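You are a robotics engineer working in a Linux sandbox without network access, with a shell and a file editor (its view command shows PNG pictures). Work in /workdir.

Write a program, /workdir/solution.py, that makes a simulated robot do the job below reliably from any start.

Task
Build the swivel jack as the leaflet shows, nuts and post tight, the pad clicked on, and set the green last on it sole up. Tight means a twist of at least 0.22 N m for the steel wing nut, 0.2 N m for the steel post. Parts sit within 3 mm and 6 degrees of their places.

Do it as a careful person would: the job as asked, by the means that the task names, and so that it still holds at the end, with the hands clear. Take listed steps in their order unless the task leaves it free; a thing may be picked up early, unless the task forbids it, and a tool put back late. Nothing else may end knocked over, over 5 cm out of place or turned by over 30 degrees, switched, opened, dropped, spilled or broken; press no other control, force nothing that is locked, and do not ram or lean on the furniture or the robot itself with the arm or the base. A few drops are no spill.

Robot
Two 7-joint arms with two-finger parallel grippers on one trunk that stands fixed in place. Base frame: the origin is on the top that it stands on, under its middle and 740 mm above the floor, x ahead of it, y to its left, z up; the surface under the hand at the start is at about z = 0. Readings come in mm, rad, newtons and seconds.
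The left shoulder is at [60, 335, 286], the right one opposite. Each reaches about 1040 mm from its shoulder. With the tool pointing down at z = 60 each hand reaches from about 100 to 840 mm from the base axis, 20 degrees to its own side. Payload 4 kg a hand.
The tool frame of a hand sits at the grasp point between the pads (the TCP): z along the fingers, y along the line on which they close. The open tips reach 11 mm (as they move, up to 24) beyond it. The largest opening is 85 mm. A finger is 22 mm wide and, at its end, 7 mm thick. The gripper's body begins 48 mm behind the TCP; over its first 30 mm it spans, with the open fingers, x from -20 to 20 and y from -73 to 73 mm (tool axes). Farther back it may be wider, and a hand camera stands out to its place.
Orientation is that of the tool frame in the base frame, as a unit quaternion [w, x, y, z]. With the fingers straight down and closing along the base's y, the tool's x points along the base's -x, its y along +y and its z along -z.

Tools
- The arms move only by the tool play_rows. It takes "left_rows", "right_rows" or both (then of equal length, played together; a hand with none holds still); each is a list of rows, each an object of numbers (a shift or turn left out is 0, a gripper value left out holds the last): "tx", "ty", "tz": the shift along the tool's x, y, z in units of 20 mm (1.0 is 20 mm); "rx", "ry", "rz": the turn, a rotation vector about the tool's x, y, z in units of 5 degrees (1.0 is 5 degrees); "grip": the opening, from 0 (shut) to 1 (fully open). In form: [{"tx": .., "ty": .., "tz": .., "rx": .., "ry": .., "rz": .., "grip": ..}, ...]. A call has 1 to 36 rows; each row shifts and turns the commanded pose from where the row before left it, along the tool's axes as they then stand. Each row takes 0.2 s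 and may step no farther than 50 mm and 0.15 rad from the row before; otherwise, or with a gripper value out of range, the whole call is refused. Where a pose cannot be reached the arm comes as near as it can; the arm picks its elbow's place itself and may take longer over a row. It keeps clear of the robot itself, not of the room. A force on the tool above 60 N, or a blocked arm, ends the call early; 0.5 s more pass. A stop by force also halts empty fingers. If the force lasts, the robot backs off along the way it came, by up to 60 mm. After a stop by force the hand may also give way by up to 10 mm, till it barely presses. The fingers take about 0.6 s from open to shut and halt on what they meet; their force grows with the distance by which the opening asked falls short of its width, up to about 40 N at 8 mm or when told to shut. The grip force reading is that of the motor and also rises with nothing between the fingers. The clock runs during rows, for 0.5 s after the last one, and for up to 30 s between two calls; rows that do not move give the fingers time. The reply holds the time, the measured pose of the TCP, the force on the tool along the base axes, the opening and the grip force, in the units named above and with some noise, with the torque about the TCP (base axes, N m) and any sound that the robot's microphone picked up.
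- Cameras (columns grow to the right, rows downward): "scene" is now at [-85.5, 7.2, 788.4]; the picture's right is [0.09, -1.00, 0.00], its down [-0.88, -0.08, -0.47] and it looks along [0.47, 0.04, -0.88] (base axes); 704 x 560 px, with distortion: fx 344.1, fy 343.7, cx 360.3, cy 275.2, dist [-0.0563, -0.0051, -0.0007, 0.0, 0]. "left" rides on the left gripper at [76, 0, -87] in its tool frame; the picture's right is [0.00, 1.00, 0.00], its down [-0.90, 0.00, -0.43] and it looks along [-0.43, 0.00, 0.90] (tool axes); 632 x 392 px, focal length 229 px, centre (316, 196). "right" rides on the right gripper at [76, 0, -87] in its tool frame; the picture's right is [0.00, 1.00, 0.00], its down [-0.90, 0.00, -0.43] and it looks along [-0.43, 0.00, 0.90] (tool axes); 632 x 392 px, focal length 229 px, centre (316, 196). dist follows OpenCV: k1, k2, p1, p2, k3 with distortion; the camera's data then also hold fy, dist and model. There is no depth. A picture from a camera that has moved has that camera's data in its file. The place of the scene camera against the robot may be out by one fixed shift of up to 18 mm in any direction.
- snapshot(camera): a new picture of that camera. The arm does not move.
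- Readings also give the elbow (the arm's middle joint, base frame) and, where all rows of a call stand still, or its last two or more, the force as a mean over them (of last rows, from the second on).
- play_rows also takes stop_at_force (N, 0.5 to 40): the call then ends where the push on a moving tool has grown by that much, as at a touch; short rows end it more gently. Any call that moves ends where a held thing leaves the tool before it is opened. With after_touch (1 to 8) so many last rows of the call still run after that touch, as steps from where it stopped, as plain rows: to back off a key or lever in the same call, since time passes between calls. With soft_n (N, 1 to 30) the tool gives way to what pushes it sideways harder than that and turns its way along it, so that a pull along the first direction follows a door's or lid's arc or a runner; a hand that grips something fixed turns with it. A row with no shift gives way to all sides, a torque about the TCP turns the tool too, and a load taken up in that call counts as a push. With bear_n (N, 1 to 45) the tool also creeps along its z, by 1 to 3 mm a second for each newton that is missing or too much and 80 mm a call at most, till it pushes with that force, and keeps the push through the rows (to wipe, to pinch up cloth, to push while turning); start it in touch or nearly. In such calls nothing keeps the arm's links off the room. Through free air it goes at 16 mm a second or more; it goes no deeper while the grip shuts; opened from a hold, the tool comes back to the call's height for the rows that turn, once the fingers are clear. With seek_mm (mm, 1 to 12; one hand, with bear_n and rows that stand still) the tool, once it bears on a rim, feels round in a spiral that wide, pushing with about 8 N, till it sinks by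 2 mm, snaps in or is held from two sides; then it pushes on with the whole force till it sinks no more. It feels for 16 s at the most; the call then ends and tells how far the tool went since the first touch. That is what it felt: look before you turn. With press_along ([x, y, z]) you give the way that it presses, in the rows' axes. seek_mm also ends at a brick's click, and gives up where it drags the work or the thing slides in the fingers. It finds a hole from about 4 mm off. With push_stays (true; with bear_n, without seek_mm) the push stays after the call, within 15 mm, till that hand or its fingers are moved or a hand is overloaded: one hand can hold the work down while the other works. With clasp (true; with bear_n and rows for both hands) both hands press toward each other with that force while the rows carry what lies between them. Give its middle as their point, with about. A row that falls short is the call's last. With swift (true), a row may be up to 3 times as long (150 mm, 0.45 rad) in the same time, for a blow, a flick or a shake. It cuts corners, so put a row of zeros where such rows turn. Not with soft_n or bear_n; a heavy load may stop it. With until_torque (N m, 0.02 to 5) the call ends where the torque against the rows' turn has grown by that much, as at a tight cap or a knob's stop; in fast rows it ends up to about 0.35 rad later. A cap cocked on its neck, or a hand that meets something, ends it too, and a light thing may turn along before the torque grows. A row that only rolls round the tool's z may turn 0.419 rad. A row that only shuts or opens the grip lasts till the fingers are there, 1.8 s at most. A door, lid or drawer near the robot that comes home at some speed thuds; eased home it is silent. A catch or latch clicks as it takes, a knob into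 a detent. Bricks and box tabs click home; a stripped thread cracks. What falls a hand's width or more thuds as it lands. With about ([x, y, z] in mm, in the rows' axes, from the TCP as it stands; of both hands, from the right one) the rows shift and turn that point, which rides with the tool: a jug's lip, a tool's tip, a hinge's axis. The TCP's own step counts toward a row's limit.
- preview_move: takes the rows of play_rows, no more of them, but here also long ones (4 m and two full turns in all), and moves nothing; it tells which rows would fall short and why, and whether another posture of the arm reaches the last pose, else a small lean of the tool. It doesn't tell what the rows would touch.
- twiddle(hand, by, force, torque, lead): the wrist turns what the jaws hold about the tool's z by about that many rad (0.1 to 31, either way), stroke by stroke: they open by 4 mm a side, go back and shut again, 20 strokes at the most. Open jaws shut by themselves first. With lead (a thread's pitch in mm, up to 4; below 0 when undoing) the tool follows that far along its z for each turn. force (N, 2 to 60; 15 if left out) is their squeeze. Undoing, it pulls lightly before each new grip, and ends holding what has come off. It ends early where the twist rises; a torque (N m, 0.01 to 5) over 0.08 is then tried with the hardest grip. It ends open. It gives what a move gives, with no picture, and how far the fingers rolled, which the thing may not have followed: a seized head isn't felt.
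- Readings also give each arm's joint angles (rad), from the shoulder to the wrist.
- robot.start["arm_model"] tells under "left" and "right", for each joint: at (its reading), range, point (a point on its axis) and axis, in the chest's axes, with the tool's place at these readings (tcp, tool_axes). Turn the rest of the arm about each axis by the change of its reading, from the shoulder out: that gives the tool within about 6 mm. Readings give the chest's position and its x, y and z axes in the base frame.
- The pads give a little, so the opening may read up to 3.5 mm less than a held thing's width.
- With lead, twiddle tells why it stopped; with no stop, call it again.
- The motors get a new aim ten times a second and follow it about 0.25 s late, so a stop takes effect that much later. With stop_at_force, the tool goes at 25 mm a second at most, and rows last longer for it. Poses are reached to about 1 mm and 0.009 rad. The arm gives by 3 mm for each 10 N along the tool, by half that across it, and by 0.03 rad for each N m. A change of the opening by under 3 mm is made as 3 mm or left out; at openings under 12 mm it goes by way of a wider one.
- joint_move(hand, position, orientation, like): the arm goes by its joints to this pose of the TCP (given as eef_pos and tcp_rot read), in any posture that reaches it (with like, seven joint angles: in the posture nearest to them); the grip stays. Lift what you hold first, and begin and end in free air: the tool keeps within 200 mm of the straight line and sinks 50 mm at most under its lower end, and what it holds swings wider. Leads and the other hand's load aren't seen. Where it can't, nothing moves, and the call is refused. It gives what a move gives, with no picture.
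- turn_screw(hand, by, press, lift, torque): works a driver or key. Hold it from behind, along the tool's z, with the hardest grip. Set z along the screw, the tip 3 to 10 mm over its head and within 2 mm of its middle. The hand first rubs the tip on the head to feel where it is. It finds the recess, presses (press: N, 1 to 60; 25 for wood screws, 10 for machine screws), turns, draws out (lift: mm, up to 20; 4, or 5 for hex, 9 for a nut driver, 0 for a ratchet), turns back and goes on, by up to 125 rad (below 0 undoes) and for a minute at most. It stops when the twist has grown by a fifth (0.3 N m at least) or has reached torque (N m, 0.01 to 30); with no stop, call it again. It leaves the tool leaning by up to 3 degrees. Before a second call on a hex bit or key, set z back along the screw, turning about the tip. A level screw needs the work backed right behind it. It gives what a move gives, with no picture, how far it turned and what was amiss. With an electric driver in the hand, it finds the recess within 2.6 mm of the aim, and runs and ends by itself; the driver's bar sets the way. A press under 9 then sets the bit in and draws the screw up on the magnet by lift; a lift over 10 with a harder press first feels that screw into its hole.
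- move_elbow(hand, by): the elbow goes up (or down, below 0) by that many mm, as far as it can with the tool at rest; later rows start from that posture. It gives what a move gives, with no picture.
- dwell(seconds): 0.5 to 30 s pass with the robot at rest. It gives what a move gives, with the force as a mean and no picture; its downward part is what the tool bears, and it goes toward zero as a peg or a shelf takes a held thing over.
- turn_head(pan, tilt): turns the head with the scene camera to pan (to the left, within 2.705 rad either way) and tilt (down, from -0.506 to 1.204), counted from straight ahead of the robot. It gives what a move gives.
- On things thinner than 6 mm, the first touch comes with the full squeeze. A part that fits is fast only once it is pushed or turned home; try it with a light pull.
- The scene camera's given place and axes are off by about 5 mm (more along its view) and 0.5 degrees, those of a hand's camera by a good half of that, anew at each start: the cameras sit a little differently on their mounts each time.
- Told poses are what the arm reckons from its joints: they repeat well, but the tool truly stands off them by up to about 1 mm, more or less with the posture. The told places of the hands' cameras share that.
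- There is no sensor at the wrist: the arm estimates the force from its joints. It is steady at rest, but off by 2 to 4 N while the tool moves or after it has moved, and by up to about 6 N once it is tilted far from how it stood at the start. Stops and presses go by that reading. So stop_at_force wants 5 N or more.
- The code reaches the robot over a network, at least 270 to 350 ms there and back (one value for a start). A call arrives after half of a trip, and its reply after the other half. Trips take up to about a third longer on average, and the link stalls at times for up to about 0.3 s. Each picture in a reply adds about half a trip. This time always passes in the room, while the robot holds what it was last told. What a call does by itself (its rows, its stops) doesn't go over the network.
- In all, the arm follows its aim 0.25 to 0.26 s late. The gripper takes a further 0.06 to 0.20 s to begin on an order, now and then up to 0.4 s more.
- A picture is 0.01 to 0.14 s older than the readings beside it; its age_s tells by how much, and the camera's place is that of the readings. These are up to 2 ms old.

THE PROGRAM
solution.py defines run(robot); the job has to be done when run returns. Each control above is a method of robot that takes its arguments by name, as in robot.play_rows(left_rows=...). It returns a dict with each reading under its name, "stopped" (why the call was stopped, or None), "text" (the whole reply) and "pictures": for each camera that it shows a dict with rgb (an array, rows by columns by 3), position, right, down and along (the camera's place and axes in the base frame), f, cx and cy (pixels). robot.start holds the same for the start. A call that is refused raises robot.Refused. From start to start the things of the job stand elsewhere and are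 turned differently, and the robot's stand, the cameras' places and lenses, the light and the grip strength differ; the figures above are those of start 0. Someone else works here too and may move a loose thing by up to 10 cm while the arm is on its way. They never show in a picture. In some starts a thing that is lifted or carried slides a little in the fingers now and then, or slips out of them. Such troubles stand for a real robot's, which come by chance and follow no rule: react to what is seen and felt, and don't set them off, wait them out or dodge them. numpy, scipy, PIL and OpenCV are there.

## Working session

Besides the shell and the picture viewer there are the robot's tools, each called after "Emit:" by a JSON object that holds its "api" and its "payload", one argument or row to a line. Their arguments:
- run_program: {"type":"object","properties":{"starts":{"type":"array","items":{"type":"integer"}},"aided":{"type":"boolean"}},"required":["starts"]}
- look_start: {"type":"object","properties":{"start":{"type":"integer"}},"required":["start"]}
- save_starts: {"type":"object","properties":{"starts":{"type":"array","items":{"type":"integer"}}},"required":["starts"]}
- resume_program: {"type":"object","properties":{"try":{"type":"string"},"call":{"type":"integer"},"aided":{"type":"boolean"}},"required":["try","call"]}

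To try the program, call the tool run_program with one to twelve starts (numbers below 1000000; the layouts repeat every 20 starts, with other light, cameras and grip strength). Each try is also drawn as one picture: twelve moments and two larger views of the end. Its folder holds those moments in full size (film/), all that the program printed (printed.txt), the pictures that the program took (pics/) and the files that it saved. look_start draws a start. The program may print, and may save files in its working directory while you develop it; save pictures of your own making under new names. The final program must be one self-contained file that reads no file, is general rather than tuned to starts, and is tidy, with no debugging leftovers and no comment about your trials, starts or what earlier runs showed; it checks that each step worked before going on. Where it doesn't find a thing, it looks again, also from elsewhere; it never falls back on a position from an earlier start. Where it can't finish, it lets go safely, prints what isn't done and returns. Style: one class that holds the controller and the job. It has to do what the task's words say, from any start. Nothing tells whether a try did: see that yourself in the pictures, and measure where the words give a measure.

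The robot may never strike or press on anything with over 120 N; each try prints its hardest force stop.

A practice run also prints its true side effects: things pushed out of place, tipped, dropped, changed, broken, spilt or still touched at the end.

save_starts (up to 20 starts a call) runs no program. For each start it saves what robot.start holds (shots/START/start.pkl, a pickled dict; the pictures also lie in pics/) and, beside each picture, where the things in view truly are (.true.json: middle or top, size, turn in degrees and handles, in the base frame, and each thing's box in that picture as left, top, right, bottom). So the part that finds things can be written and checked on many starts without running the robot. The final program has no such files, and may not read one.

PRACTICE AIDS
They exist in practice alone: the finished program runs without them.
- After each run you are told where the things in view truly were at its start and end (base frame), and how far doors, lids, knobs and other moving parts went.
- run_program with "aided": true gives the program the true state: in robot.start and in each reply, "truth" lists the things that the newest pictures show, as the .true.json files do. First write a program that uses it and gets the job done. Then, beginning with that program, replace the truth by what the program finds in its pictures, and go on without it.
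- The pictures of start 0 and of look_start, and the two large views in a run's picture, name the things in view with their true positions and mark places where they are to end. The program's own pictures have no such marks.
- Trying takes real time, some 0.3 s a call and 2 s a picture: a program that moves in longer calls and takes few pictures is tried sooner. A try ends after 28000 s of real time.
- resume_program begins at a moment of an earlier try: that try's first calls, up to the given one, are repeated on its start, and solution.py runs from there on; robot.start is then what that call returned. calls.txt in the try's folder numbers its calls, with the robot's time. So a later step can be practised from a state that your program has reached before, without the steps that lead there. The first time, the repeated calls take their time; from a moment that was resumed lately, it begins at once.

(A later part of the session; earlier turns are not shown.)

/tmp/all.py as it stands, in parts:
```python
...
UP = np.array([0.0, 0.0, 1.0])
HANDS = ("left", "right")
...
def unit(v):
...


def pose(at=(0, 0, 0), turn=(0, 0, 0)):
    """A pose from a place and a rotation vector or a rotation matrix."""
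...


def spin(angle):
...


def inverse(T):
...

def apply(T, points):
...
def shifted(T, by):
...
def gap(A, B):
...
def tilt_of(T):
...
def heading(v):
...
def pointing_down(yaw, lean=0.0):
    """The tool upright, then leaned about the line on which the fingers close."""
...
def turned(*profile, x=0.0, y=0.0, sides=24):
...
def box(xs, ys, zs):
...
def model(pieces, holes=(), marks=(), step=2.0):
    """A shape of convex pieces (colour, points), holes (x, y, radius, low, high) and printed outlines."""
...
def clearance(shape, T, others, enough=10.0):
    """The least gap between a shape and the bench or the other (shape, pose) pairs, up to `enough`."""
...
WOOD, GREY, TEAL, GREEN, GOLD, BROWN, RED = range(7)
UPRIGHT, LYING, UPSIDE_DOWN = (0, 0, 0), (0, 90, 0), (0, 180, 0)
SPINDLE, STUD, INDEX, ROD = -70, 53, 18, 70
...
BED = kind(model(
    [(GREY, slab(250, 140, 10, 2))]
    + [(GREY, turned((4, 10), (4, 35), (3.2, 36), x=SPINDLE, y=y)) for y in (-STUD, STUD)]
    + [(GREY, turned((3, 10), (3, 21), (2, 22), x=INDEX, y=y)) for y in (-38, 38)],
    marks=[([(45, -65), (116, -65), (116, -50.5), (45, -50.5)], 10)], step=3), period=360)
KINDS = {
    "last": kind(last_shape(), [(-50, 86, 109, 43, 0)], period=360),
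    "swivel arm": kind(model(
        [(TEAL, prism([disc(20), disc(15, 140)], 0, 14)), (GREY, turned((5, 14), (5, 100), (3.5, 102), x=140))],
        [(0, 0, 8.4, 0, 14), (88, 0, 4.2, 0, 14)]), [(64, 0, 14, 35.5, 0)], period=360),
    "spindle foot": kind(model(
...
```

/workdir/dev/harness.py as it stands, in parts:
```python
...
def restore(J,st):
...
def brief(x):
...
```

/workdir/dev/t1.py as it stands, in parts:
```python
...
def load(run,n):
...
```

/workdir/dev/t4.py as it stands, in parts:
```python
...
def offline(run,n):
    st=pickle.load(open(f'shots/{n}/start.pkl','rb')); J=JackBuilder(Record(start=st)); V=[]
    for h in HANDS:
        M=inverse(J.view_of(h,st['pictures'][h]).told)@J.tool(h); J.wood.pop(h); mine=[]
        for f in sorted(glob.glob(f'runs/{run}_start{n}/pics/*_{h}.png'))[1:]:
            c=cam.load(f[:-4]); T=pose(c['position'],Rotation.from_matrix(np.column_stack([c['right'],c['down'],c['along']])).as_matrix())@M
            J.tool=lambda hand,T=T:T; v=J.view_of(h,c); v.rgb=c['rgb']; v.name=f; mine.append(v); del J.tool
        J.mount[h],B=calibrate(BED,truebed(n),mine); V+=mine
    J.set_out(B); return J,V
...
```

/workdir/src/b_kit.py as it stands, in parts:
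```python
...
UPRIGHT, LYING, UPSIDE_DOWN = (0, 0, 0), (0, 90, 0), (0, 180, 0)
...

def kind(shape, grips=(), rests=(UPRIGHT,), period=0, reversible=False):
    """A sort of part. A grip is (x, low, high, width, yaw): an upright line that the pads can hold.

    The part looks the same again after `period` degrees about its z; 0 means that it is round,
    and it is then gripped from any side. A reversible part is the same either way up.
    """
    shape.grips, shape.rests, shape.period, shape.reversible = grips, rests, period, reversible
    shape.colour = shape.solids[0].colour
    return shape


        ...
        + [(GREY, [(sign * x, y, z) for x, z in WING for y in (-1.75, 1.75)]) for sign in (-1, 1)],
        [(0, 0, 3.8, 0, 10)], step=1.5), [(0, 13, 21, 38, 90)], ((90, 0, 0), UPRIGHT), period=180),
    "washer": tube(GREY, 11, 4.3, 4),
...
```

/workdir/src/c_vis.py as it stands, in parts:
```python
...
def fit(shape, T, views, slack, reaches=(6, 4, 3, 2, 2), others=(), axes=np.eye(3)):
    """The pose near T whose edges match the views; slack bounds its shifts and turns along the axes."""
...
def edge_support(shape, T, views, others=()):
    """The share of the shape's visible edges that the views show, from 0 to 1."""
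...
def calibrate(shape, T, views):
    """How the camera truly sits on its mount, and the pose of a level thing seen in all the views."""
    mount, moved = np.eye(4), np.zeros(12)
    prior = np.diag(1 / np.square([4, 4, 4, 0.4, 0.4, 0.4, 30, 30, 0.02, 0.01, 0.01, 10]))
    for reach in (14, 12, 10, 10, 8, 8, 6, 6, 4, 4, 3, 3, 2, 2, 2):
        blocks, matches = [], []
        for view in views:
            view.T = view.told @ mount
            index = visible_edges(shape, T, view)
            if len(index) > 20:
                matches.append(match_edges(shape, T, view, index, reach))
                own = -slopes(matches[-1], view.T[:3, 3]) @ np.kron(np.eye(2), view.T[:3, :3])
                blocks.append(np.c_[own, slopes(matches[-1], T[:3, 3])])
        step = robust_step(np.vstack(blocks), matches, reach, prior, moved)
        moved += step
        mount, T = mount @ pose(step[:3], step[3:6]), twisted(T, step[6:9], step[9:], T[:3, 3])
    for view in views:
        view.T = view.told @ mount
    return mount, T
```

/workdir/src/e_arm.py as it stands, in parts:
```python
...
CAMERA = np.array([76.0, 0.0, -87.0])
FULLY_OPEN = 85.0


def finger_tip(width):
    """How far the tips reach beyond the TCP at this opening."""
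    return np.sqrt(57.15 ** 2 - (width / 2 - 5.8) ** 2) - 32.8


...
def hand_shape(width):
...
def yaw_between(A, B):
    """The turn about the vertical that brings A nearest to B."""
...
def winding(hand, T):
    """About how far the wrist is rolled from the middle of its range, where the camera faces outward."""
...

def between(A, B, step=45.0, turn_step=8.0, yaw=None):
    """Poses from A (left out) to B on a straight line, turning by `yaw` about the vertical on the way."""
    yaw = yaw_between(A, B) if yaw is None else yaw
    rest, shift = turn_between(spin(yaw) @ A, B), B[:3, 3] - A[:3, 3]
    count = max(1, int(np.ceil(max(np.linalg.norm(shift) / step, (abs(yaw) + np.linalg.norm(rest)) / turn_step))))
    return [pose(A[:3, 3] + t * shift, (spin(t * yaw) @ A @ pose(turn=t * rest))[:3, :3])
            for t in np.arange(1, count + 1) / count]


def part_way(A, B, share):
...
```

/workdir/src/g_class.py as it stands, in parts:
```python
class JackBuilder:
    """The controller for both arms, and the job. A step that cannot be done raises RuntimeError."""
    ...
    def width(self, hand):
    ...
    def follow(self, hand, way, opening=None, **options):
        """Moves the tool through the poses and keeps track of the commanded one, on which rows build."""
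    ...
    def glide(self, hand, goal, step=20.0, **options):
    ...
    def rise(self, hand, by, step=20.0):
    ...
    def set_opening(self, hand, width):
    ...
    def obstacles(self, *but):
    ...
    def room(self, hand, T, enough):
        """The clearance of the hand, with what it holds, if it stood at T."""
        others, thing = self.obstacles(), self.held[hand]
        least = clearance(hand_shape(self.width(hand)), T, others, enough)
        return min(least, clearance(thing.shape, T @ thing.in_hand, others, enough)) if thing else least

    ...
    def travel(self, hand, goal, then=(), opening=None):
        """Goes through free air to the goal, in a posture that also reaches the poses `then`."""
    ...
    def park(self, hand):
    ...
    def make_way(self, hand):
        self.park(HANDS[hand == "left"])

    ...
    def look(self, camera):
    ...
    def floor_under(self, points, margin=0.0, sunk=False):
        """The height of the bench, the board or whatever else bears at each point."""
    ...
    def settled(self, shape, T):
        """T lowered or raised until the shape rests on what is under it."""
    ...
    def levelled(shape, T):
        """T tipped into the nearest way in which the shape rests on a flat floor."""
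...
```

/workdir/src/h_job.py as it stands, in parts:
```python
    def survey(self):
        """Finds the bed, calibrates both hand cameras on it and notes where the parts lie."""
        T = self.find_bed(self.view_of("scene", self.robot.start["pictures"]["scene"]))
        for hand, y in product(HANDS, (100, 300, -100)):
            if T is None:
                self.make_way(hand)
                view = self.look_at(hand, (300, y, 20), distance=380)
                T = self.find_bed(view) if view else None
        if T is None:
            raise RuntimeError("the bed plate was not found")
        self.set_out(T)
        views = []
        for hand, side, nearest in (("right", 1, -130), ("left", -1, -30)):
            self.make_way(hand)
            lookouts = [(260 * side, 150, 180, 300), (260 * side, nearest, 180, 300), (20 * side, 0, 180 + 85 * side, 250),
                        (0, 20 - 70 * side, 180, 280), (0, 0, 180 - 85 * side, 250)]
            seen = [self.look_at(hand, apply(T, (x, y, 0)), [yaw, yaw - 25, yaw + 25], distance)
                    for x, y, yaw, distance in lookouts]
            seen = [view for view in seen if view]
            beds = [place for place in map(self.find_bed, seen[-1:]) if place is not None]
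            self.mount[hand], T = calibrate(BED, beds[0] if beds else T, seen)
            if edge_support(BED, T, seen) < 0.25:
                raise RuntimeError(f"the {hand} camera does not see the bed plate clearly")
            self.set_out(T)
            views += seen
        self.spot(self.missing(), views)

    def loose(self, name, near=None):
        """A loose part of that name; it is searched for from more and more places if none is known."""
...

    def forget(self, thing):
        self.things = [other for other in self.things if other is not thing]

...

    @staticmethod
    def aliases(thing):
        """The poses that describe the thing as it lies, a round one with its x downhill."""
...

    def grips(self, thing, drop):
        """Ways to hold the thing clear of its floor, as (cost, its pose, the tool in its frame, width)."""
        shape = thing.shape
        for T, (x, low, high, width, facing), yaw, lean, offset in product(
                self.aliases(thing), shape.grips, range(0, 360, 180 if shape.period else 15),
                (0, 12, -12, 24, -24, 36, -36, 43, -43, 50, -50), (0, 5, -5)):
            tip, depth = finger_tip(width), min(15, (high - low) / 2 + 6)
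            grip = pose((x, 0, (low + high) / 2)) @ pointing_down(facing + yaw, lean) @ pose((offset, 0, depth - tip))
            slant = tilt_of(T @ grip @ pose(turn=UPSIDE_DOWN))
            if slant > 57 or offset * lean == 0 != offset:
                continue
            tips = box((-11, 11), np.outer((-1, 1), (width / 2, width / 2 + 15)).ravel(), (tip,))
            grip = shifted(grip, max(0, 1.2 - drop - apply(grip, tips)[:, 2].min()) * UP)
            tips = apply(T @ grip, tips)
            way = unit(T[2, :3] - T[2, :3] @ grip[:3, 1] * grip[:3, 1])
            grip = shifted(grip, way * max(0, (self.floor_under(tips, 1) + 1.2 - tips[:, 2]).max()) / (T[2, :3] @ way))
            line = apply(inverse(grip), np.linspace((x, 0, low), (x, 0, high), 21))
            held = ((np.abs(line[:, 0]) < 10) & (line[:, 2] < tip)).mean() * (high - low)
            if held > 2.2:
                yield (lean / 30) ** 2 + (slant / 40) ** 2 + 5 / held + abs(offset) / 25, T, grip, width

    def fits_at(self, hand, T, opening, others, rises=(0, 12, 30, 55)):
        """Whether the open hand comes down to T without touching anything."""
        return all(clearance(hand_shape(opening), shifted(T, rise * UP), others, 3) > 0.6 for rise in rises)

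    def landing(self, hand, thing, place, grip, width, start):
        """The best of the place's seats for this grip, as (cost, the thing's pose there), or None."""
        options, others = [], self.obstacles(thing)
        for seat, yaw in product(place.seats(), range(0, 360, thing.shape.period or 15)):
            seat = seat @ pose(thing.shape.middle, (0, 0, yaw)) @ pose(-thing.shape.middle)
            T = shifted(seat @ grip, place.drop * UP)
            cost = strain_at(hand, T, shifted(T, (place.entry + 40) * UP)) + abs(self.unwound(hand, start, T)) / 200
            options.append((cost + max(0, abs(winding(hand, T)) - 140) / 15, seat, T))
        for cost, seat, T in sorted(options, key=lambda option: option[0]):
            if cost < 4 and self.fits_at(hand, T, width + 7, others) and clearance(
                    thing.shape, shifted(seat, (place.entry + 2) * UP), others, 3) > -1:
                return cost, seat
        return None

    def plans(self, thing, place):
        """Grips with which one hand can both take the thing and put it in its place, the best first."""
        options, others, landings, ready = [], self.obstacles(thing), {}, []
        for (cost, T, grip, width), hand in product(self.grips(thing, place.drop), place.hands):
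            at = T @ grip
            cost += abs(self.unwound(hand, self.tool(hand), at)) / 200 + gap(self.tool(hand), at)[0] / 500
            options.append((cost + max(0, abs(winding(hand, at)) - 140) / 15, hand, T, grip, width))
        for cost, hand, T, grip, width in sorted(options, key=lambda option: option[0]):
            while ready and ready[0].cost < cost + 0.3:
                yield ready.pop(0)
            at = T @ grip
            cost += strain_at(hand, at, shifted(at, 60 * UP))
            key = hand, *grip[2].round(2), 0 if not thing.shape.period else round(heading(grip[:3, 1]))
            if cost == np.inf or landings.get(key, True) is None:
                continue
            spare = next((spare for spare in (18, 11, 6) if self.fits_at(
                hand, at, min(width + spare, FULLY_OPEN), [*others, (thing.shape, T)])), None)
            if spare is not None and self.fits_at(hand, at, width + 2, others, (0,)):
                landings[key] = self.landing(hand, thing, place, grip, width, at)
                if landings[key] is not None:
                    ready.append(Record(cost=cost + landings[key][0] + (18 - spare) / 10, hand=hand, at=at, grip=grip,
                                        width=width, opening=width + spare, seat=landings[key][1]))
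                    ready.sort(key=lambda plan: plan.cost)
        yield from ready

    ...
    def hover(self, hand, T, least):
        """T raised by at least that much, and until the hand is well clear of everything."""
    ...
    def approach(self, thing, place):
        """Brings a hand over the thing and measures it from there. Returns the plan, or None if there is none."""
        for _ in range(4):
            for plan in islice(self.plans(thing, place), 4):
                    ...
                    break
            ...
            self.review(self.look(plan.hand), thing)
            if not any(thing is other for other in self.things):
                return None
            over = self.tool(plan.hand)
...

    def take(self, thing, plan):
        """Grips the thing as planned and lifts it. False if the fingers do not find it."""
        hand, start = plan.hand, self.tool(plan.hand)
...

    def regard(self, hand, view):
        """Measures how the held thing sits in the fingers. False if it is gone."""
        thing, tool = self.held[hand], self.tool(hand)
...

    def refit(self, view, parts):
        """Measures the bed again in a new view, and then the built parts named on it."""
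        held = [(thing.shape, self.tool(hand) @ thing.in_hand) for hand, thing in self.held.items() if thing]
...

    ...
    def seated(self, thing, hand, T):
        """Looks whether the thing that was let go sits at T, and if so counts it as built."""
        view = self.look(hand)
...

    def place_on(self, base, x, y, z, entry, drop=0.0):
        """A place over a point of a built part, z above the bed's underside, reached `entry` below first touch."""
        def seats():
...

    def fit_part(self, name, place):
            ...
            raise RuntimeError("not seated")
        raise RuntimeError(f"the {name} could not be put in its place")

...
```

```bash
cd /workdir; python3 - <<'E'
p='src/g_class.py'; s=open(p).read()
s=s.replace('''        others, thing = self.obstacles(), self.held[hand]
        least =''','''        others, thing, other = self.obstacles(), self.held[hand], partner(hand)
        others.append((hand_shape(self.width(other)), self.tool(other)))
        if self.held[other]:
            others.append((self.held[other].shape, self.tool(other) @ self.held[other].in_hand))
        least =''')
s=s.replace('''self.park(HANDS[hand == "left"])''','''self.park(partner(hand))''')
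open(p,'w').write(s)
p='src/e_arm.py'; s=open(p).read()
s=s.replace('''def finger_tip(''','''def partner(hand):
    return HANDS[hand == "left"]


def finger_tip(''')
s=s.replace('FULLY_OPEN = 85.0\n','FULLY_OPEN = 85.0\nLEANS = (0, 12, -12, 24, -24, 36, -36, 43, -43, 50, -50)\n')
open(p,'w').write(s)

p='src/h_job.py'; s=open(p).read()
s=s.replace('''            beds = [place for place in map(self.find_bed, seen[-1:]) if place is not None]
            self.mount[hand], T = calibrate(BED, beds[0] if beds else T, seen)
''','''            starts = [T] + [place for place in map(self.find_bed, seen[-3:]) if place is not None]
            starts.append(part_way(starts[-1], starts[min(1, len(starts) - 1)], 0.5))
            T = max((calibrate(BED, start, seen) for start in starts), key=lambda fitted: fitted.support).T
            self.mount[hand] = calibrate(BED, T, seen).mount
''')
s=s.replace('''    def forget(self, thing):''','''    def knows(self, thing):
        return any(thing is other for other in self.things)

    def forget(self, thing):''')
s=s.replace('''if not any(thing is other for other in self.things):
                return None''','''if not self.knows(thing):
                return None''')
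s=s.replace("def grips(self, thing, drop):","def grips(self, thing, place):").replace('''15),
                (0, 12, -12, 24, -24, 36, -36, 43, -43, 50, -50), (0, 5, -5)):''','''15),
                place.leans, (0, 5, -5)):''').replace("1.2 - drop - apply","1.2 - place.drop - apply").replace("self.grips(thing, place.drop)","self.grips(thing, place)")
s=s.replace('''        for seat, yaw in product(place.seats(), range(0, 360, thing.shape.period or 15)):
            seat = seat @ pose(thing.shape.middle, (0, 0, yaw)) @ pose(-thing.shape.middle)
''','''        for seat, yaw in product(place.seats(), range(0, 360, place.keyed or 15)):
            seat = pose(seat[:3, 3], (spin(yaw) @ seat)[:3, :3])
''')
s=s.replace("options.append((cost + max(0, abs(winding(hand, T)) - 140) / 15, seat, T))","options.append((cost + place.dislike(hand, T), seat, T))")
s=s.replace("options.append((cost + max(0, abs(winding(hand, at)) - 140) / 15, hand, T, grip, width))","options.append((cost + overwound(hand, at), hand, T, grip, width))")
s=s.replace("product(self.grips(thing, place), place.hands)","product(self.grips(thing, place), HANDS)")
s=s.replace("0 if not thing.shape.period else round(heading(grip[:3, 1]))","round(heading(grip[:3, 1])) * bool(place.keyed)")
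a=s.index("    def take(self")
s=s[:a]
open(p,'w').write(s)
p='src/e_arm.py'; s=open(p).read()
s=s.replace('''def between(A''','''def overwound(hand, T):
    return max(0, abs(winding(hand, T)) - 140) / 15


def between(A''')
open(p,'w').write(s)
p='src/c_vis.py'; s=open(p).read()
s=s.replace("    return mount, T\n","    return Record(mount=mount, T=T, support=edge_support(shape, T, views))\n")
open(p,'w').write(s)
E
sed -i 's/J.mount\[h\],B=calibrate(BED,truebed(n),mine)/r=calibrate(BED,truebed(n),mine); J.mount[h],B=r.mount,r.T/' dev/t4.py
cat > src/i_put.py <<'E'
    def take(self, thing, plan):
        """Grips the thing as planned and lifts it. False if the fingers do not find it."""
        hand, start = plan.hand, self.aimed[plan.hand]
        above = shifted(plan.at, (start[2, 3] - plan.at[2, 3] - 5) * UP)
        self.follow(hand, between(start, above, 5, 4) + between(above, plan.at, 5), plan.opening, stop_at_force=9)
        if self.tool(hand)[2, 3] - plan.at[2, 3] < 3:
            slip = apply(inverse(self.tool(hand)), plan.at[:3, 3]) * (1, 0, 1)
            self.set_opening(hand, 0)
            if -5 < self.width(hand) - plan.width < 2.5:
                self.note_held(hand, thing, shifted(inverse(plan.grip), slip))
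                self.rise(hand, 40, 15)
                return self.holding(hand)
            self.set_opening(hand, plan.opening)
        self.rise(hand, 60)
        return False

    def note_held(self, hand, thing, in_hand):
        thing.hand, thing.in_hand, thing.width, self.held[hand] = hand, in_hand, self.width(hand), thing

    def holding(self, hand):
        """Whether the hand still holds its thing. One that has slipped out is forgotten, to be found anew."""
        thing = self.held[hand]
        if thing and self.width(hand) < 0.6 * thing.width:
            thing.T, self.held[hand] = self.tool(hand) @ thing.in_hand, None
            self.forget(thing)
        return self.held[hand] is not None

    def regard(self, hand, view):
        """Measures how the held thing sits in the fingers."""
        thing, tool = self.held[hand], self.tool(hand)
        T = fit(thing.shape, tool @ thing.in_hand, [view], (1.5, 1, 0.3, 0.2, 1, 0.3), (6, 4, 3, 2, 2), axes=tool[:3, :3])
        thing.in_hand = inverse(tool) @ T

    def refit(self, view, parts):
        """Measures the bed again in a new view, and then the built parts named on it."""
        held = [(thing.shape, self.tool(hand) @ thing.in_hand) for hand, thing in self.held.items() if thing]
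        level = pose((*self.bed.T[:2, 3], 12), (0, 0, heading(self.bed.T[:3, 0])))
        self.bed.T = fit(BED, level, [view], (1.5, 1.5, 0.3, 0.01, 0.01, 0.3), (5, 3, 2, 2), self.obstacles(self.bed) + held)
        for thing in self.things:
            if thing.built and thing is not self.bed:
                thing.T = self.bed.T @ thing.on_bed
        for thing in parts:
            if thing is not self.bed:
                thing.T = fit(thing.shape, thing.T, [view], (0.4, 0.4, 0.02, 0.01, 0.01, 0.5), (3, 2, 2),
                              self.obstacles(thing) + held)
                thing.on_bed = inverse(self.bed.T) @ thing.T

    def aim(self, hand, place, seat):
        """Looks at the held thing over its place. Returns the tool's pose that seats it, or None."""
        thing = self.held[hand]
        goal = seat @ inverse(thing.in_hand)
        if not self.travel(hand, self.hover(hand, goal, place.entry + 40), [goal]) or not self.holding(hand):
            return None
        view = self.look(hand)
        self.regard(hand, view)
        if place.on:
            self.refit(view, place.on)
        exact = min(place.seats(), key=lambda T: gap(T, seat)[0] + np.linalg.norm(T[2, :3] - seat[2, :3]))
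        turn = yaw_between(exact, self.tool(hand) @ thing.in_hand)
        if place.keyed:
            turn = place.keyed * round(turn / place.keyed)
        return pose(exact[:3, 3], (spin(turn) @ exact)[:3, :3]) @ inverse(thing.in_hand)

    def lower(self, hand, goal, entry, end, force):
        """Lowers the held thing until the tool is `end` above the goal or meets something; returns its height."""
        mouth, inside = shifted(goal, (entry + 3) * UP), shifted(goal, max(entry - 4, end) * UP)
        self.glide(hand, mouth, 12)
        way = between(mouth, inside, 1.2) + between(inside, shifted(goal, end * UP), 5)
        self.follow(hand, way, stop_at_force=force)
        return self.tool(hand)[2, 3] - goal[2, 3]

    def press(self, hand, force, **options):
        """Pushes straight down with that force."""
        return self.follow(hand, [self.aimed[hand]] * 3, bear_n=force,
                           press_along=(-self.aimed[hand][2, :3]).tolist(), **options)

    def slide_in(self, hand, place, goal):
        """Slides the held thing onto its shaft or into its hole, feeling for it if need be."""
        end = place.drop - 0.7
        short = self.lower(hand, goal, place.entry, end, 9)
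        if short > max(end + 3, place.entry - 4) and place.entry and self.holding(hand):
            self.rise(hand, 2)
            self.press(hand, 10, seek_mm=4)
            short = self.tool(hand)[2, 3] - goal[2, 3]
        return short < max(end + 3, place.entry - 4) and self.holding(hand)

    def let_go(self, hand, rise):
        thing = self.held[hand]
        thing.T, thing.hand, thing.views, self.held[hand] = self.tool(hand) @ thing.in_hand, None, [], None
        self.set_opening(hand, thing.width + 9)
        self.rise(hand, rise)

    def seated(self, thing, hand, T):
        """Looks whether the thing that was let go sits at T, and if so counts it as built."""
        view = self.look(hand)
        thing.built, thing.on_bed = True, inverse(self.bed.T) @ T
        self.refit(view, [thing])
        thing.built = edge_support(thing.shape, thing.T, [view], self.obstacles(thing)) > 0.12
        return thing.built

    def deliver(self, plan, place):
        """Puts the held thing in the place. If that fails, it goes back to where it was taken."""
        hand, thing = plan.hand, self.held[plan.hand]
        for _ in range(3):
            goal = self.aim(hand, place, plan.seat)
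            if goal is not None and place.fix(hand, place, goal):
                seat = goal @ thing.in_hand
                self.let_go(hand, place.entry + 45)
                return self.seated(thing, hand, seat) if place.on else True
            if not self.holding(hand):
                self.rise(hand, 60)
                return False
        self.put_back(plan)
        return False

    def put_back(self, plan):
        if self.travel(plan.hand, self.hover(plan.hand, plan.at, 30), [plan.at]):
            self.glide(plan.hand, plan.at, 5, stop_at_force=7)
        if self.holding(plan.hand):
            self.let_go(plan.hand, 60)

    # ------------------------------------------------------------ places

    def place(self, seats, **more):
        """Where a part can go: its seats, the turn between alike ones (0: any), and how it is put there."""
        usual = dict(on=[], keyed=0, entry=0, drop=0, leans=LEANS, dislike=overwound, fix=self.slide_in)
        return Record(seats=seats, **{**usual, **more})

    def place_on(self, base, x, y, z, entry, turn=UPRIGHT, **more):
        """A place over a point of a built part, z above the bed's underside, reached `entry` below first touch."""
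        def seats():
            return [pose((*apply(base.T, (x, y, 0))[:2], self.bed.T[2, 3] + z), (self.bed.T @ pose(turn=turn))[:3, :3])]
        return self.place(seats, on=[base], entry=entry, **more)

    def resting_places(self, thing):
        """Free spots on the board from which the thing is easier to take: standing, or else lying."""
        shape, others = thing.shape, self.obstacles(thing)[4:]
        spots = [apply(self.bed.T, (x, y, 0)) for x in range(-330, 331, 30) for y in range(-45, 166, 30)]
        spots = [spot for spot in spots if self.floor_under(spot + disc3(shape.radius + 12)).max() < 13]
        probe = model([(GREY, turned((4, 13), (4, 30), sides=6))], step=50)
        spots.sort(key=lambda spot: np.linalg.norm(spot[:2] - (380, 0)) / 8
                   - clearance(probe, pose(spot), others, shape.radius + 55))
        apart = []
        for spot in spots:
            if len(apart) < 3 and all(np.linalg.norm(spot - other) > 80 for other in apart):
                apart.append(spot)

        def laid(turn):
            return [self.settled(shape, pose(spot) @ turn @ pose(-shape.middle)) for spot in apart]
        standing = [T for yaw in range(0, shape.period or 1, 30) for T in laid(spin(yaw))]
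        places = [self.place(lambda: standing, keyed=shape.period)]
        if tilt_of(thing.T) > 45:
            level = self.levelled(shape, thing.T)
            lying = [T for yaw in (60, 90, -60, -90)
                     for T in laid(spin(yaw - heading(level[:3, 2])) @ pose(turn=level[:3, :3]))]
            places.append(self.place(lambda: lying, keyed=360))
        return places

    def fit_part(self, name, place):
        """Fetches a part of that name and puts it in its place, by way of the board if no one grip serves."""
        near = None
        for _ in range(10):
            thing = self.loose(name, near)
            plan, target = self.approach(thing, place), place
            for spare in self.resting_places(thing) if plan is None else ():
                if plan is None and self.knows(thing):
                    plan, target = self.approach(thing, spare), spare
            if plan is None:
                self.forget(thing)
            elif self.take(thing, plan) and self.deliver(plan, target) and target is place:
                return thing
            near = apply(thing.T, thing.shape.middle)
        raise RuntimeError(f"the {name} could not be put in its place")

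E
python3 - <<'E'
p='/workdir/src/i_put.py'; s=open(p).read()
s=s.replace("self.floor_under(spot + disc3(shape.radius + 12)).max() < 13","np.allclose(self.floor_under(spot + turned((shape.radius + 12, 0))), 12, atol=2)")
s=s.replace("turned((4, 13), (4, 30), sides=6))], step=50)","turned((4, 3), (4, 30), sides=6))], step=50)")
s=s.replace("- clearance(probe, pose(spot), others, shape.radius + 55))","- min([shape.radius + 55] + [np.linalg.norm((apply(T, other.skin) - spot)[:, :2], axis=1).min()\n                                                for other, T in others]))")
s=s.replace('''        probe = model([(GREY, turned((4, 3), (4, 30), sides=6))], step=50)\n''','')
s=s.replace("shape, others = thing.shape, self.obstacles(thing)[4:]","shape, others = thing.shape, self.obstacles(thing)[2:]")
open(p,'w').write(s)
E
cat > src/k_build.py <<'E'
    def build(self):
        self.survey()
E
cat > dev/t9.py <<'E'
__name__='x'
exec(open('/workdir/dev/t4.py').read()); exec(open('dev/harness.py').read())
st=pickle.load(open('shots/0/start.pkl','rb')); J=JackBuilder(Record(start=st)); restore(J,pickle.load(open('runs/010_start0/state_61.pkl','rb')))
J.things=[t for t in J.things if t.built]
rng=np.random.default_rng(1)
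for name,rest in (('wing nut',(90,0,0)),('index pin',LYING),('sleeve',LYING)):
    sh=KINDS[name]; res=[]; t0=time.time()
    for k in range(16):
        while 1:
            p=rng.uniform((30,-390,0),(530,0,0)); T=J.settled(sh,pose(p)@spin(rng.uniform(0,360))@pose(turn=rest)@pose(-sh.middle))
            if clearance(sh,shifted(T,UP*2),J.obstacles(),3)>1.5: break
        th=Record(name=name,shape=sh,T=T,hand=None,built=False); J.things.append(th)
        places=J.resting_places(th)
        if name!='wing nut': places[0]=J.place_on(J.bed,INDEX,0,20,30) if name=='index pin' else J.place_on(J.bed,70,0,50,88)
        print(name,p[:2].round(),round(heading(T[:3,2])),len(list(J.grips(th,places[0]))),[brief(next(J.plans(th,pl),None)) for pl in places]); J.things.pop()
    print(time.time()-t0)
E
python3 dev/t9.py
```

```text
wing nut [286. -19.] -108 18 ['<plan left c5.2 at[280.9 -34.4  46.9] lean43 slant47 open56>', '<plan left c5.5 at[281.2 -33.3  47.8] lean50 slant40 open56>']
wing nut [ 186. -225.] 57 18 ['<plan left c5.3 at[ 195.  -210.7   35.6] lean36 slant54 open56>', '<plan left c5.4 at[ 195.  -210.7   35.6] lean36 slant54 open56>']
wing nut [195. -83.] 73 18 ['None', '<plan left c5.7 at[199.1 -68.4  37.8] lean50 slant40 open56>']
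wing nut [  97. -233.] 4 18 ['<plan left c5.0 at[ 113.8 -231.5   23.5] lean36 slant54 open56>', '<plan left c5.4 at[ 113.8 -231.5   23.5] lean36 slant54 open56>']
wing nut [ 405. -281.] -97 18 ['<plan right c5.2 at[ 403.3 -296.4   36.9] lean43 slant47 open56>', '<plan right c5.5 at[ 403.4 -295.3   37.8] lean50 slant40 open56>']
wing nut [110. -12.] -48 18 ['<plan left c6.1 at[120.1 -22.7  25.7] lean50 slant40 open56>', '<plan left c6.2 at[120.1 -22.7  25.7] lean50 slant40 open56>']
wing nut [342. -87.] -120 18 ['<plan left c5.4 at[334.4 -99.9  37.8] lean50 slant40 open56>', '<plan left c5.6 at[334.4 -99.9  37.8] lean50 slant40 open56>']
wing nut [  50. -184.] -68 18 ['None', 'None']
wing nut [351. -57.] 4 18 ['<plan left c6.0 at[365.4 -56.5  37.8] lean50 slant40 open56>', '<plan left c5.4 at[365.4 -56.5  37.8] lean50 slant40 open56>']
wing nut [ 450. -191.] -179 18 ['<plan left c4.7 at[ 433.1 -191.6   53.6] lean36 slant54 open56>', '<plan left c5.6 at[ 435.2 -191.6   55.8] lean50 slant40 open56>']
wing nut [104. -70.] -167 18 ['None', 'None']
wing nut [126. -77.] -61 18 ['<plan left c6.1 at[133.  -89.9  25.7] lean50 slant40 open56>', '<plan left c6.2 at[133.  -89.9  25.7] lean50 slant40 open56>']
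wing nut [458. -54.] 80 18 ['None', 'None']
wing nut [ 448. -280.] 140 18 ['<plan right c5.9 at[ 435.6 -269.9   36.9] lean43 slant47 open56>', '<plan left c5.9 at[ 435.6 -269.9   36.9] lean43 slant47 open56>']
wing nut [433. -14.] 84 18 ['<plan left c5.2 at[434.4   2.6  35.6] lean36 slant54 open56>', '<plan left c5.2 at[434.4   2.6  35.6] lean36 slant54 open56>']
wing nut [ 477. -225.] -81 18 ['<plan right c5.2 at[ 479.8 -240.8   36.9] lean43 slant47 open56>', '<plan right c5.5 at[ 479.6 -239.7   37.8] lean50 slant40 open56>']
3.1285269260406494
index pin [367. -32.] -41 22 ['<plan right c5.9 at[388.9 -51.   38.9] lean50 slant40 open36>', '<plan right c5.9 at[388.9 -51.   38.9] lean50 slant40 open36>']
index pin [ 360. -294.] 76 22 ['<plan left c5.2 at[ 367.7 -263.4   36.4] lean36 slant54 open36>', '<plan left c5.3 at[ 367.7 -263.4   36.4] lean36 slant54 open36>']
index pin [ 446. -366.] 59 26 ['<plan right c5.4 at[ 460.7 -340.2   38.9] lean50 slant40 open36>', '<plan right c5.8 at[ 460.7 -340.2   38.9] lean50 slant40 open36>']
index pin [ 218. -266.] 64 22 ['<plan left c5.2 at[ 231.3 -237.9   36.4] lean36 slant54 open36>', '<plan left c5.2 at[ 231.3 -237.9   36.4] lean36 slant54 open36>']
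index pin [  83. -143.] -99 22 ['None', 'None']
index pin [ 357. -222.] -132 22 ['None', 'None']
index pin [ 435. -257.] 71 22 ['<plan right c7.3 at[ 449.5 -234.5   44.3] lean50 slant42 open36>', '<plan right c7.2 at[ 449.5 -234.5   44.3] lean50 slant42 open36>']
index pin [ 528. -295.] 26 22 ['None', 'None']
index pin [159. -92.] 46 50 ['<plan left c5.3 at[180.1 -70.2  37.9] lean43 slant47 open36>', '<plan left c5.4 at[180.1 -70.2  37.9] lean43 slant47 open36>']
index pin [ 218. -226.] 164 22 ['<plan left c5.2 at[ 188.6 -217.4   37.9] lean43 slant47 open36>', '<plan left c5.9 at[ 189.7 -217.8   38.9] lean50 slant40 open36>']
index pin [323. -63.] 131 28 ['<plan right c5.5 at[303.  -39.5  47.9] lean43 slant47 open36>', '<plan right c6.3 at[303.  -39.5  47.9] lean43 slant47 open36>']
index pin [ 254. -247.] 73 22 ['<plan left c5.1 at[ 263.4 -216.2   36.4] lean36 slant54 open36>', '<plan left c5.1 at[ 263.4 -216.2   36.4] lean36 slant54 open36>']
index pin [328. -32.] -180 22 ['<plan left c7.1 at[302.8 -38.4  54.3] lean50 slant42 open36>', '<plan left c7.4 at[302.8 -38.4  54.3] lean50 slant42 open36>']
index pin [  69. -200.] 48 22 ['<plan left c5.2 at[  89.9 -176.    24.4] lean36 slant54 open36>', '<plan left c5.3 at[  89.9 -176.    24.4] lean36 slant54 open36>']
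index pin [283. -84.] -83 54 ['<plan right c5.6 at[ 291.2 -113.8   43.2] lean43 slant49 open36>', 'None']
index pin [ 293. -332.] 145 22 ['<plan left c5.8 at[ 268.8 -314.8   38.9] lean50 slant40 open36>', '<plan left c5.9 at[ 267.  -313.5   36.4] lean36 slant54 open36>']
5.462421417236328
sleeve [178. -60.] -96 124 ['<plan left c5.9 at[177.4 -61.7  48.8] lean50 slant40 open40>', '<plan left c5.6 at[177.4 -61.7  48.8] lean50 slant40 open40>']
sleeve [ 124. -237.] -57 108 ['<plan left c6.8 at[ 115.9 -235.1   32.6] lean50 slant42 open40>', '<plan left c6.7 at[ 115.9 -235.1   32.6] lean50 slant42 open40>']
sleeve [225. -10.] -110 108 ['<plan left c4.9 at[222.7 -16.1  47.8] lean43 slant47 open40>', '<plan left c5.2 at[223.  -15.4  48.8] lean50 slant40 open40>']
sleeve [ 291. -270.] -21 108 ['<plan left c5.4 at[ 285.3 -267.4   38.8] lean50 slant40 open40>', '<plan left c5.7 at[ 283.9 -266.8   36.4] lean36 slant54 open40>']
sleeve [131.  -5.] 130 108 ['<plan left c6.1 at[134.3  -9.1  26.7] lean50 slant40 open40>', '<plan left c5.8 at[134.3  -9.1  26.7] lean50 slant40 open40>']
sleeve [ 351. -241.] -179 108 ['<plan left c5.1 at[ 344.9 -241.6   38.8] lean50 slant40 open40>', '<plan left c5.4 at[ 344.9 -241.6   38.8] lean50 slant40 open40>']
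sleeve [  38. -198.] 103 108 ['None', 'None']
sleeve [ 404. -217.] -34 70 ['<plan right c5.9 at[ 406.5 -225.6   43.7] lean43 slant49 open40>', '<plan right c5.9 at[ 406.5 -225.6   43.7] lean43 slant49 open40>']
sleeve [ 455. -154.] -133 132 ['<plan left c5.0 at[ 449.5 -159.2   54.4] lean36 slant54 open40>', '<plan left c5.3 at[ 450.5 -158.1   56.8] lean50 slant40 open40>']
sleeve [211. -93.] 161 104 ['<plan left c5.4 at[217.6 -95.5  37.8] lean43 slant47 open40>', '<plan left c5.5 at[217.6 -95.5  37.8] lean43 slant47 open40>']
sleeve [ 216. -204.] 80 108 ['<plan left c5.0 at[ 217.2 -196.7   36.4] lean36 slant54 open40>', '<plan left c4.9 at[ 217.2 -196.7   36.4] lean36 slant54 open40>']
sleeve [ 311. -239.] -142 108 ['<plan left c4.7 at[ 316.8 -234.2   36.4] lean36 slant54 open40>', '<plan left c4.8 at[ 316.8 -234.2   36.4] lean36 slant54 open40>']
sleeve [ 421. -292.] -13 108 ['<plan left c5.3 at[ 415.7 -290.7   38.8] lean50 slant40 open40>', '<plan left c5.6 at[ 415.7 -290.7   38.8] lean50 slant40 open40>']
sleeve [109. -19.] -176 108 ['<plan left c4.9 at[115.9 -18.3  25.7] lean43 slant47 open40>', '<plan left c5.0 at[115.9 -18.3  25.7] lean43 slant47 open40>']
sleeve [ 102. -110.] 48 108 ['<plan left c5.3 at[ 106.4 -105.2   25.7] lean43 slant47 open40>', '<plan left c5.3 at[ 106.4 -105.2   25.7] lean43 slant47 open40>']
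sleeve [256. -17.] -73 108 ['<plan left c5.8 at[257.2 -22.3  48.8] lean50 slant40 open40>', '<plan left c5.5 at[257.2 -22.3  48.8] lean50 slant40 open40>']
9.474039077758789
```

```bash
cd /workdir; python3 - <<'E'
p='src/h_job.py'; s=open(p).read()
a=s.index("    @staticmethod\n    def aliases"); b=s.index("    def fits_at")
s=s[:a]+'''    def aliases(self, thing):
        """The poses that describe the thing for a grip: a round one with its x downhill, a lying nut unrolled."""
        shape, poses = thing.shape, [thing.T]
        if shape.reversible:
            poses.append(thing.T @ pose(2 * shape.middle * UP, UPSIDE_DOWN))
            poses = [T for T in poses if T[2, 2] > -0.3]
        if not shape.period:
            return [T @ spin(heading(-T[2, :3]) if tilt_of(T) > 1 else -heading(T[:3, 0])) for T in poses]
        if thing.name == "wing nut" and tilt_of(thing.T) > 60:
            return [T @ spin(heading(T[2, :3]) - 90) for T in poses]
        return poses

    def grips(self, thing, place):
        """Ways to hold the thing clear of its floor, as (cost, its pose, the tool in its frame, width)."""
        shape, seat = thing.shape, place.seats()[0]
        for T, (x, low, high, width, facing), yaw, lean, offset in product(
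                self.aliases(thing), shape.grips, range(0, 360, 180 if shape.period else 15), place.leans, (0, 5, -5)):
            lying, middle = tilt_of(T) > 60, (low + high) / 2
            tip, depth = finger_tip(width), 15 if lying else min(15, (high - low) / 2 + 6)
            grip = pose((x, 0, middle)) @ pointing_down(facing + yaw, lean) @ pose((offset, 0, depth - tip))
            slant, later = (tilt_of(where @ grip @ pose(turn=UPSIDE_DOWN)) for where in (T, seat))
            if slant > 57 or offset and (lying or not lean):
                continue
            tips = box((-11, 11), np.outer((-1, 1), (width / 2, width / 2 + 15)).ravel(), (tip,))
            if lying:  # the fingers' lowest corner goes under the middle of the line
                corner = apply(grip, tips[apply(T @ grip, tips)[:, 2].argmin()])
                grip = shifted(grip, (middle - corner[2]) * min(1, slant / 30) * UP)
            grip = shifted(grip, max(0, 1.2 - place.drop - apply(grip, tips)[:, 2].min()) * UP * (abs(lean) < 55))
            tips = apply(T @ grip, tips)
            way = unit(T[2, :3] - T[2, :3] @ grip[:3, 1] * grip[:3, 1])
            lift = (self.floor_under(tips, 1) + shape.floor_gap - tips[:, 2]).max()
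            grip = shifted(grip, way * max(0, lift) / (T[2, :3] @ way))
            line = apply(inverse(grip), np.linspace((x, 0, low), (x, 0, high), 21))
            held = ((np.abs(line[:, 0]) < 10) & (line[:, 2] < tip)).mean() * (high - low)
            if held > 2.2:
                askew = abs((T @ grip)[2, 1]) * lying
                yield (later / 30) ** 2 + (slant / 40) ** 2 + 5 / held + abs(offset) / 25 + 6 * askew, T, grip, width

'''+s[b:]
s=s.replace('''others, rises=(0, 12, 30, 55)):
        """Whether the open hand comes down to T without touching anything."""
        return all(clearance(hand_shape(opening), shifted(T, rise * UP), others, 3) > 0.6 for rise in rises)''','''others, rises=(0, 12, 30, 55)):
        """Whether the open hand comes down to T without touching anything."""
        return all(clearance(hand_shape(opening), shifted(T, rise * UP), others, 3) > 0.6 for rise in rises)''')
s=s.replace("self.fits_at(hand, at, width + 2, others, (0,))","self.fits_at(hand, at, width + 2, others, (1.5 - thing.shape.floor_gap,))")
open(p,'w').write(s)
p='src/b_kit.py'; s=open(p).read()
s=s.replace("period=0, reversible=False):","period=0, reversible=False, floor_gap=1.0):")
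s=s.replace("    shape.colour = shape.solids[0].colour","    shape.colour, shape.floor_gap = shape.solids[0].colour, floor_gap")
s=s.replace("((90, 0, 0), UPRIGHT), period=180)","((90, 0, 0), UPRIGHT), period=180, floor_gap=0.0)")
open(p,'w').write(s)
p='src/i_put.py'; s=open(p).read()
a=s.index("        places = [self.place(lambda: standing"); b=s.index("    def fit_part")
s=s[:a]+'''        places = [self.place(lambda: standing, keyed=shape.period, fix=self.set_down)]
        if tilt_of(thing.T) > 45:
            level = self.levelled(shape, self.aliases(thing)[0])
            lying = [T for yaw in (60, 90, 120, -60, -90, -120)
                     for T in laid(spin(yaw - heading(level[:3, 2])) @ pose(turn=level[:3, :3]))]
            places.append(self.place(lambda: lying, keyed=360, drop=2, fix=self.set_down,
                                     leans=[side * lean for lean in range(42, 140, 12) for side in (1, -1)]))
        return places

'''+s[b:]
s=s.replace('''        view = self.look(hand)
        self.regard(hand, view)
        if place.on:
            self.refit(view, place.on)
''','''        if not place.on:
            return goal
        view = self.look(hand)
        self.regard(hand, view)
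        self.refit(view, place.on)
''')
s=s.replace("exact = min(place.seats(), key=lambda T: gap(T, seat)[0] + np.linalg.norm(T[2, :3] - seat[2, :3]))","exact = place.seats()[0]")
s=s.replace(" and place.entry and self.holding"," and self.holding")
s=s.replace('''    def let_go(''','''    def set_down(self, hand, place, goal):
        self.lower(hand, goal, 4, place.drop / 2, 6)
        return self.holding(hand)

    def let_go(''')
open(p,'w').write(s)
E
python3 dev/t9.py | cut -c1-190
```

```text
wing nut [286. -19.] -108 6 ['<plan left c5.2 at[280.9 -34.2  45.7] lean43 slant47 open56>', '<plan left c1.7 at[283.8 -25.5  44.9] lean90 slant0 open56>']
wing nut [ 186. -225.] 57 6 ['<plan left c5.3 at[ 195.9 -209.3   34.4] lean36 slant54 open56>', '<plan left c1.9 at[ 189.4 -219.4   34.9] lean90 slant0 open56>']
wing nut [195. -83.] 73 6 ['None', '<plan left c1.9 at[196.7 -76.3  34.9] lean90 slant0 open56>']
wing nut [  97. -233.] 4 6 ['<plan left c5.0 at[ 115.4 -231.4   22.3] lean36 slant54 open56>', '<plan left c3.1 at[ 103.5 -232.3   25.3] lean66 slant24 open56>']
wing nut [ 405. -281.] -97 6 ['<plan right c5.2 at[ 403.3 -296.2   35.7] lean43 slant47 open56>', '<plan right c1.6 at[ 404.4 -287.1   34.9] lean90 slant0 open56>']
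wing nut [110. -12.] -48 6 ['<plan left c6.1 at[119.5 -22.   24.5] lean50 slant40 open56>', '<plan left c4.5 at[117.6 -19.9  24.9] lean54 slant36 open56>']
wing nut [342. -87.] -120 6 ['<plan left c5.4 at[334.9 -99.1  36.6] lean50 slant40 open56>', '<plan left c1.9 at[339.2 -91.5  42.1] lean78 slant12 open56>']
wing nut [  50. -184.] -68 6 ['None', '<plan left c2.6 at[  52.8 -191.2   24.6] lean102 slant12 open56>']
wing nut [351. -57.] 4 6 ['<plan left c6.0 at[364.4 -56.6  36.6] lean50 slant40 open56>', '<plan left c1.6 at[357.2 -57.1  34.9] lean90 slant0 open56>']
wing nut [ 450. -191.] -179 6 ['<plan left c5.0 at[ 434.3 -191.6   53.7] lean43 slant47 open56>', '<plan left c1.7 at[ 443.4 -191.4   52.9] lean90 slant0 open56>']
wing nut [104. -70.] -167 6 ['None', '<plan left c4.2 at[102.  -70.8  24.9] lean126 slant36 open56>']
wing nut [126. -77.] -61 6 ['<plan left c6.1 at[132.6 -89.1  24.5] lean50 slant40 open56>', '<plan left c2.2 at[129.  -82.7  22.8] lean90 slant0 open56>']
wing nut [458. -54.] 80 6 ['None', '<plan left c2.6 at[459.  -46.3  36.7] lean102 slant12 open49>']
wing nut [ 448. -280.] 140 6 ['<plan right c5.9 at[ 435.7 -270.    35.7] lean43 slant47 open56>', '<plan right c2.0 at[ 442.8 -275.9   34.9] lean90 slant0 open56>']
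wing nut [433. -14.] 84 6 ['<plan left c5.2 at[434.6   4.2  34.4] lean36 slant54 open56>', '<plan left c1.7 at[433.3  -7.7  34.9] lean90 slant0 open56>']
wing nut [ 477. -225.] -81 6 ['<plan right c5.2 at[ 479.8 -240.6   35.7] lean43 slant47 open56>', '<plan right c1.7 at[ 478.4 -231.6   34.9] lean90 slant0 open56>']
2.292032241821289
index pin [367. -32.] -41 14 ['<plan right c5.9 at[387.9 -50.1  38.7] lean50 slant40 open36>', '<plan left c1.9 at[382.5 -45.4  37.3] lean90 slant0 open36>']
index pin [ 360. -294.] 76 14 ['<plan left c5.2 at[ 368.3 -261.1   36.2] lean36 slant54 open36>', '<plan right c1.5 at[ 365.2 -273.8   37.3] lean90 slant0 open36>']
index pin [ 446. -366.] 59 14 ['<plan right c5.4 at[ 460.1 -341.3   38.7] lean50 slant40 open36>', '<plan right c1.4 at[ 456.4 -347.5   37.3] lean90 slant0 open36>']
index pin [ 218. -266.] 64 14 ['<plan left c5.2 at[ 232.4 -235.7   36.2] lean36 slant54 open36>', '<plan left c1.8 at[ 226.7 -247.6   37.3] lean90 slant0 open36>']
index pin [  83. -143.] -99 14 ['None', '<plan left c2.0 at[  79.7 -163.8   25.3] lean90 slant0 open36>']
index pin [ 357. -222.] -132 14 ['None', '<plan left c1.7 at[ 342.8 -237.3   37.3] lean90 slant0 open36>']
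index pin [ 435. -257.] 71 14 ['<plan right c8.6 at[ 450.3 -232.2   44.1] lean50 slant42 open36>', '<plan right c1.5 at[ 442.1 -236.9   37.3] lean90 slant0 open36>']
index pin [ 528. -295.] 26 14 ['None', '<plan right c2.2 at[ 546.9 -285.8   25.3] lean90 slant0 open36>']
index pin [159. -92.] 46 20 ['<plan left c5.3 at[180.5 -69.8  37.7] lean43 slant47 open36>', '<plan left c1.6 at[173.4 -77.2  37.3] lean90 slant0 open36>']
index pin [ 218. -226.] 164 14 ['<plan left c5.2 at[ 188.1 -217.3   37.7] lean43 slant47 open36>', '<plan left c1.9 at[ 197.9 -220.1   37.3] lean90 slant0 open36>']
index pin [323. -63.] 131 14 ['<plan right c5.5 at[302.6 -39.1  47.7] lean43 slant47 open36>', '<plan left c1.9 at[309.4 -46.8  47.3] lean90 slant0 open36>']
index pin [ 254. -247.] 73 14 ['<plan left c5.1 at[ 264.1 -213.9   36.2] lean36 slant54 open36>', '<plan left c1.9 at[ 260.3 -226.5   37.3] lean90 slant0 open36>']
index pin [328. -32.] -180 14 ['<plan left c8.1 at[297.3 -38.   53. ] lean43 slant49 open36>', '<plan left c1.4 at[307.5 -32.1  47.3] lean90 slant0 open36>']
index pin [  69. -200.] 48 14 ['<plan left c5.2 at[  91.5 -174.2   24.2] lean36 slant54 open36>', '<plan left c1.9 at[  82.7 -184.    25.3] lean90 slant0 open36>']
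index pin [283. -84.] -83 18 ['<plan right c7.1 at[ 287.1 -117.7   36.2] lean36 slant54 open36>', 'None']
index pin [ 293. -332.] 145 14 ['<plan left c5.8 at[ 269.9 -315.5   38.7] lean50 slant40 open36>', '<plan left c2.5 at[ 275.7 -319.7   37.3] lean90 slant0 open36>']
7.4615373611450195
sleeve [178. -60.] -96 44 ['<plan right c6.7 at[178.3 -52.6  48.6] lean50 slant40 open40>', '<plan left c1.5 at[177.6 -59.7  47.2] lean90 slant0 open40>']
sleeve [ 124. -237.] -57 36 ['<plan left c8.4 at[ 115.3 -234.1   32.4] lean50 slant42 open40>', '<plan left c2.2 at[ 124.5 -237.9   26.9] lean78 slant12 open40>']
sleeve [225. -10.] -110 36 ['<plan left c4.9 at[221.5 -19.4  47.6] lean43 slant47 open40>', '<plan left c1.4 at[225.   -9.9  47.2] lean90 slant0 open40>']
sleeve [ 291. -270.] -21 36 ['<plan left c5.4 at[ 284.2 -266.9   38.6] lean50 slant40 open40>', '<plan left c1.8 at[ 290.8 -269.5   37.2] lean90 slant0 open40>']
sleeve [131.  -5.] 130 36 ['<plan left c6.0 at[135.1 -10.1  26.5] lean50 slant40 open40>', '<plan left c2.1 at[129.9  -3.7  26.9] lean102 slant12 open40>']
sleeve [ 351. -241.] -179 36 ['<plan left c5.1 at[ 343.7 -241.6   38.6] lean50 slant40 open40>', '<plan left c1.5 at[ 350.8 -241.4   37.2] lean90 slant0 open40>']
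sleeve [  38. -198.] 103 36 ['None', '<plan left c2.2 at[  38.6 -198.6   26.9] lean78 slant12 open40>']
sleeve [ 404. -217.] -34 32 ['<plan right c7.4 at[ 409.4 -227.5   43.5] lean43 slant49 open40>', '<plan right c5.0 at[ 400.8 -222.3   45.4] lean66 slant28 open40>']
sleeve [ 455. -154.] -133 44 ['<plan left c4.9 at[ 447.6 -161.2   55.6] lean43 slant47 open40>', '<plan left c1.3 at[ 454.5 -153.8   55.2] lean90 slant0 open40>']
sleeve [211. -93.] 161 36 ['<plan left c5.4 at[220.9 -96.6  37.6] lean43 slant47 open40>', '<plan left c1.6 at[211.3 -93.3  47.2] lean90 slant0 open40>']
sleeve [ 216. -204.] 80 36 ['<plan left c5.0 at[ 218.2 -191.1   36.2] lean36 slant54 open40>', '<plan left c1.7 at[ 215.9 -203.9   37.2] lean90 slant0 open40>']
sleeve [ 311. -239.] -142 36 ['<plan left c4.6 at[ 321.3 -230.8   36.2] lean36 slant54 open40>', '<plan left c1.5 at[ 311.  -238.8   37.2] lean90 slant0 open40>']
sleeve [ 421. -292.] -13 36 ['<plan left c5.3 at[ 414.5 -290.4   38.6] lean50 slant40 open40>', '<plan left c1.9 at[ 422.5 -292.3   39. ] lean102 slant12 open40>']
sleeve [109. -19.] -176 36 ['<plan left c4.8 at[119.4 -18.1  25.5] lean43 slant47 open40>', '<plan left c3.3 at[109.8 -18.7  27.5] lean66 slant24 open40>']
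sleeve [ 102. -110.] 48 36 ['<plan left c5.2 at[ 108.7 -102.7   25.5] lean43 slant47 open40>', '<plan left c1.5 at[ 102.  -110.2   25.1] lean90 slant0 open40>']
sleeve [256. -17.] -73 36 ['<plan left c5.8 at[257.6 -23.4  48.6] lean50 slant40 open40>', '<plan left c1.5 at[255.5 -16.7  47.2] lean90 slant0 open40>']
9.886885404586792
```

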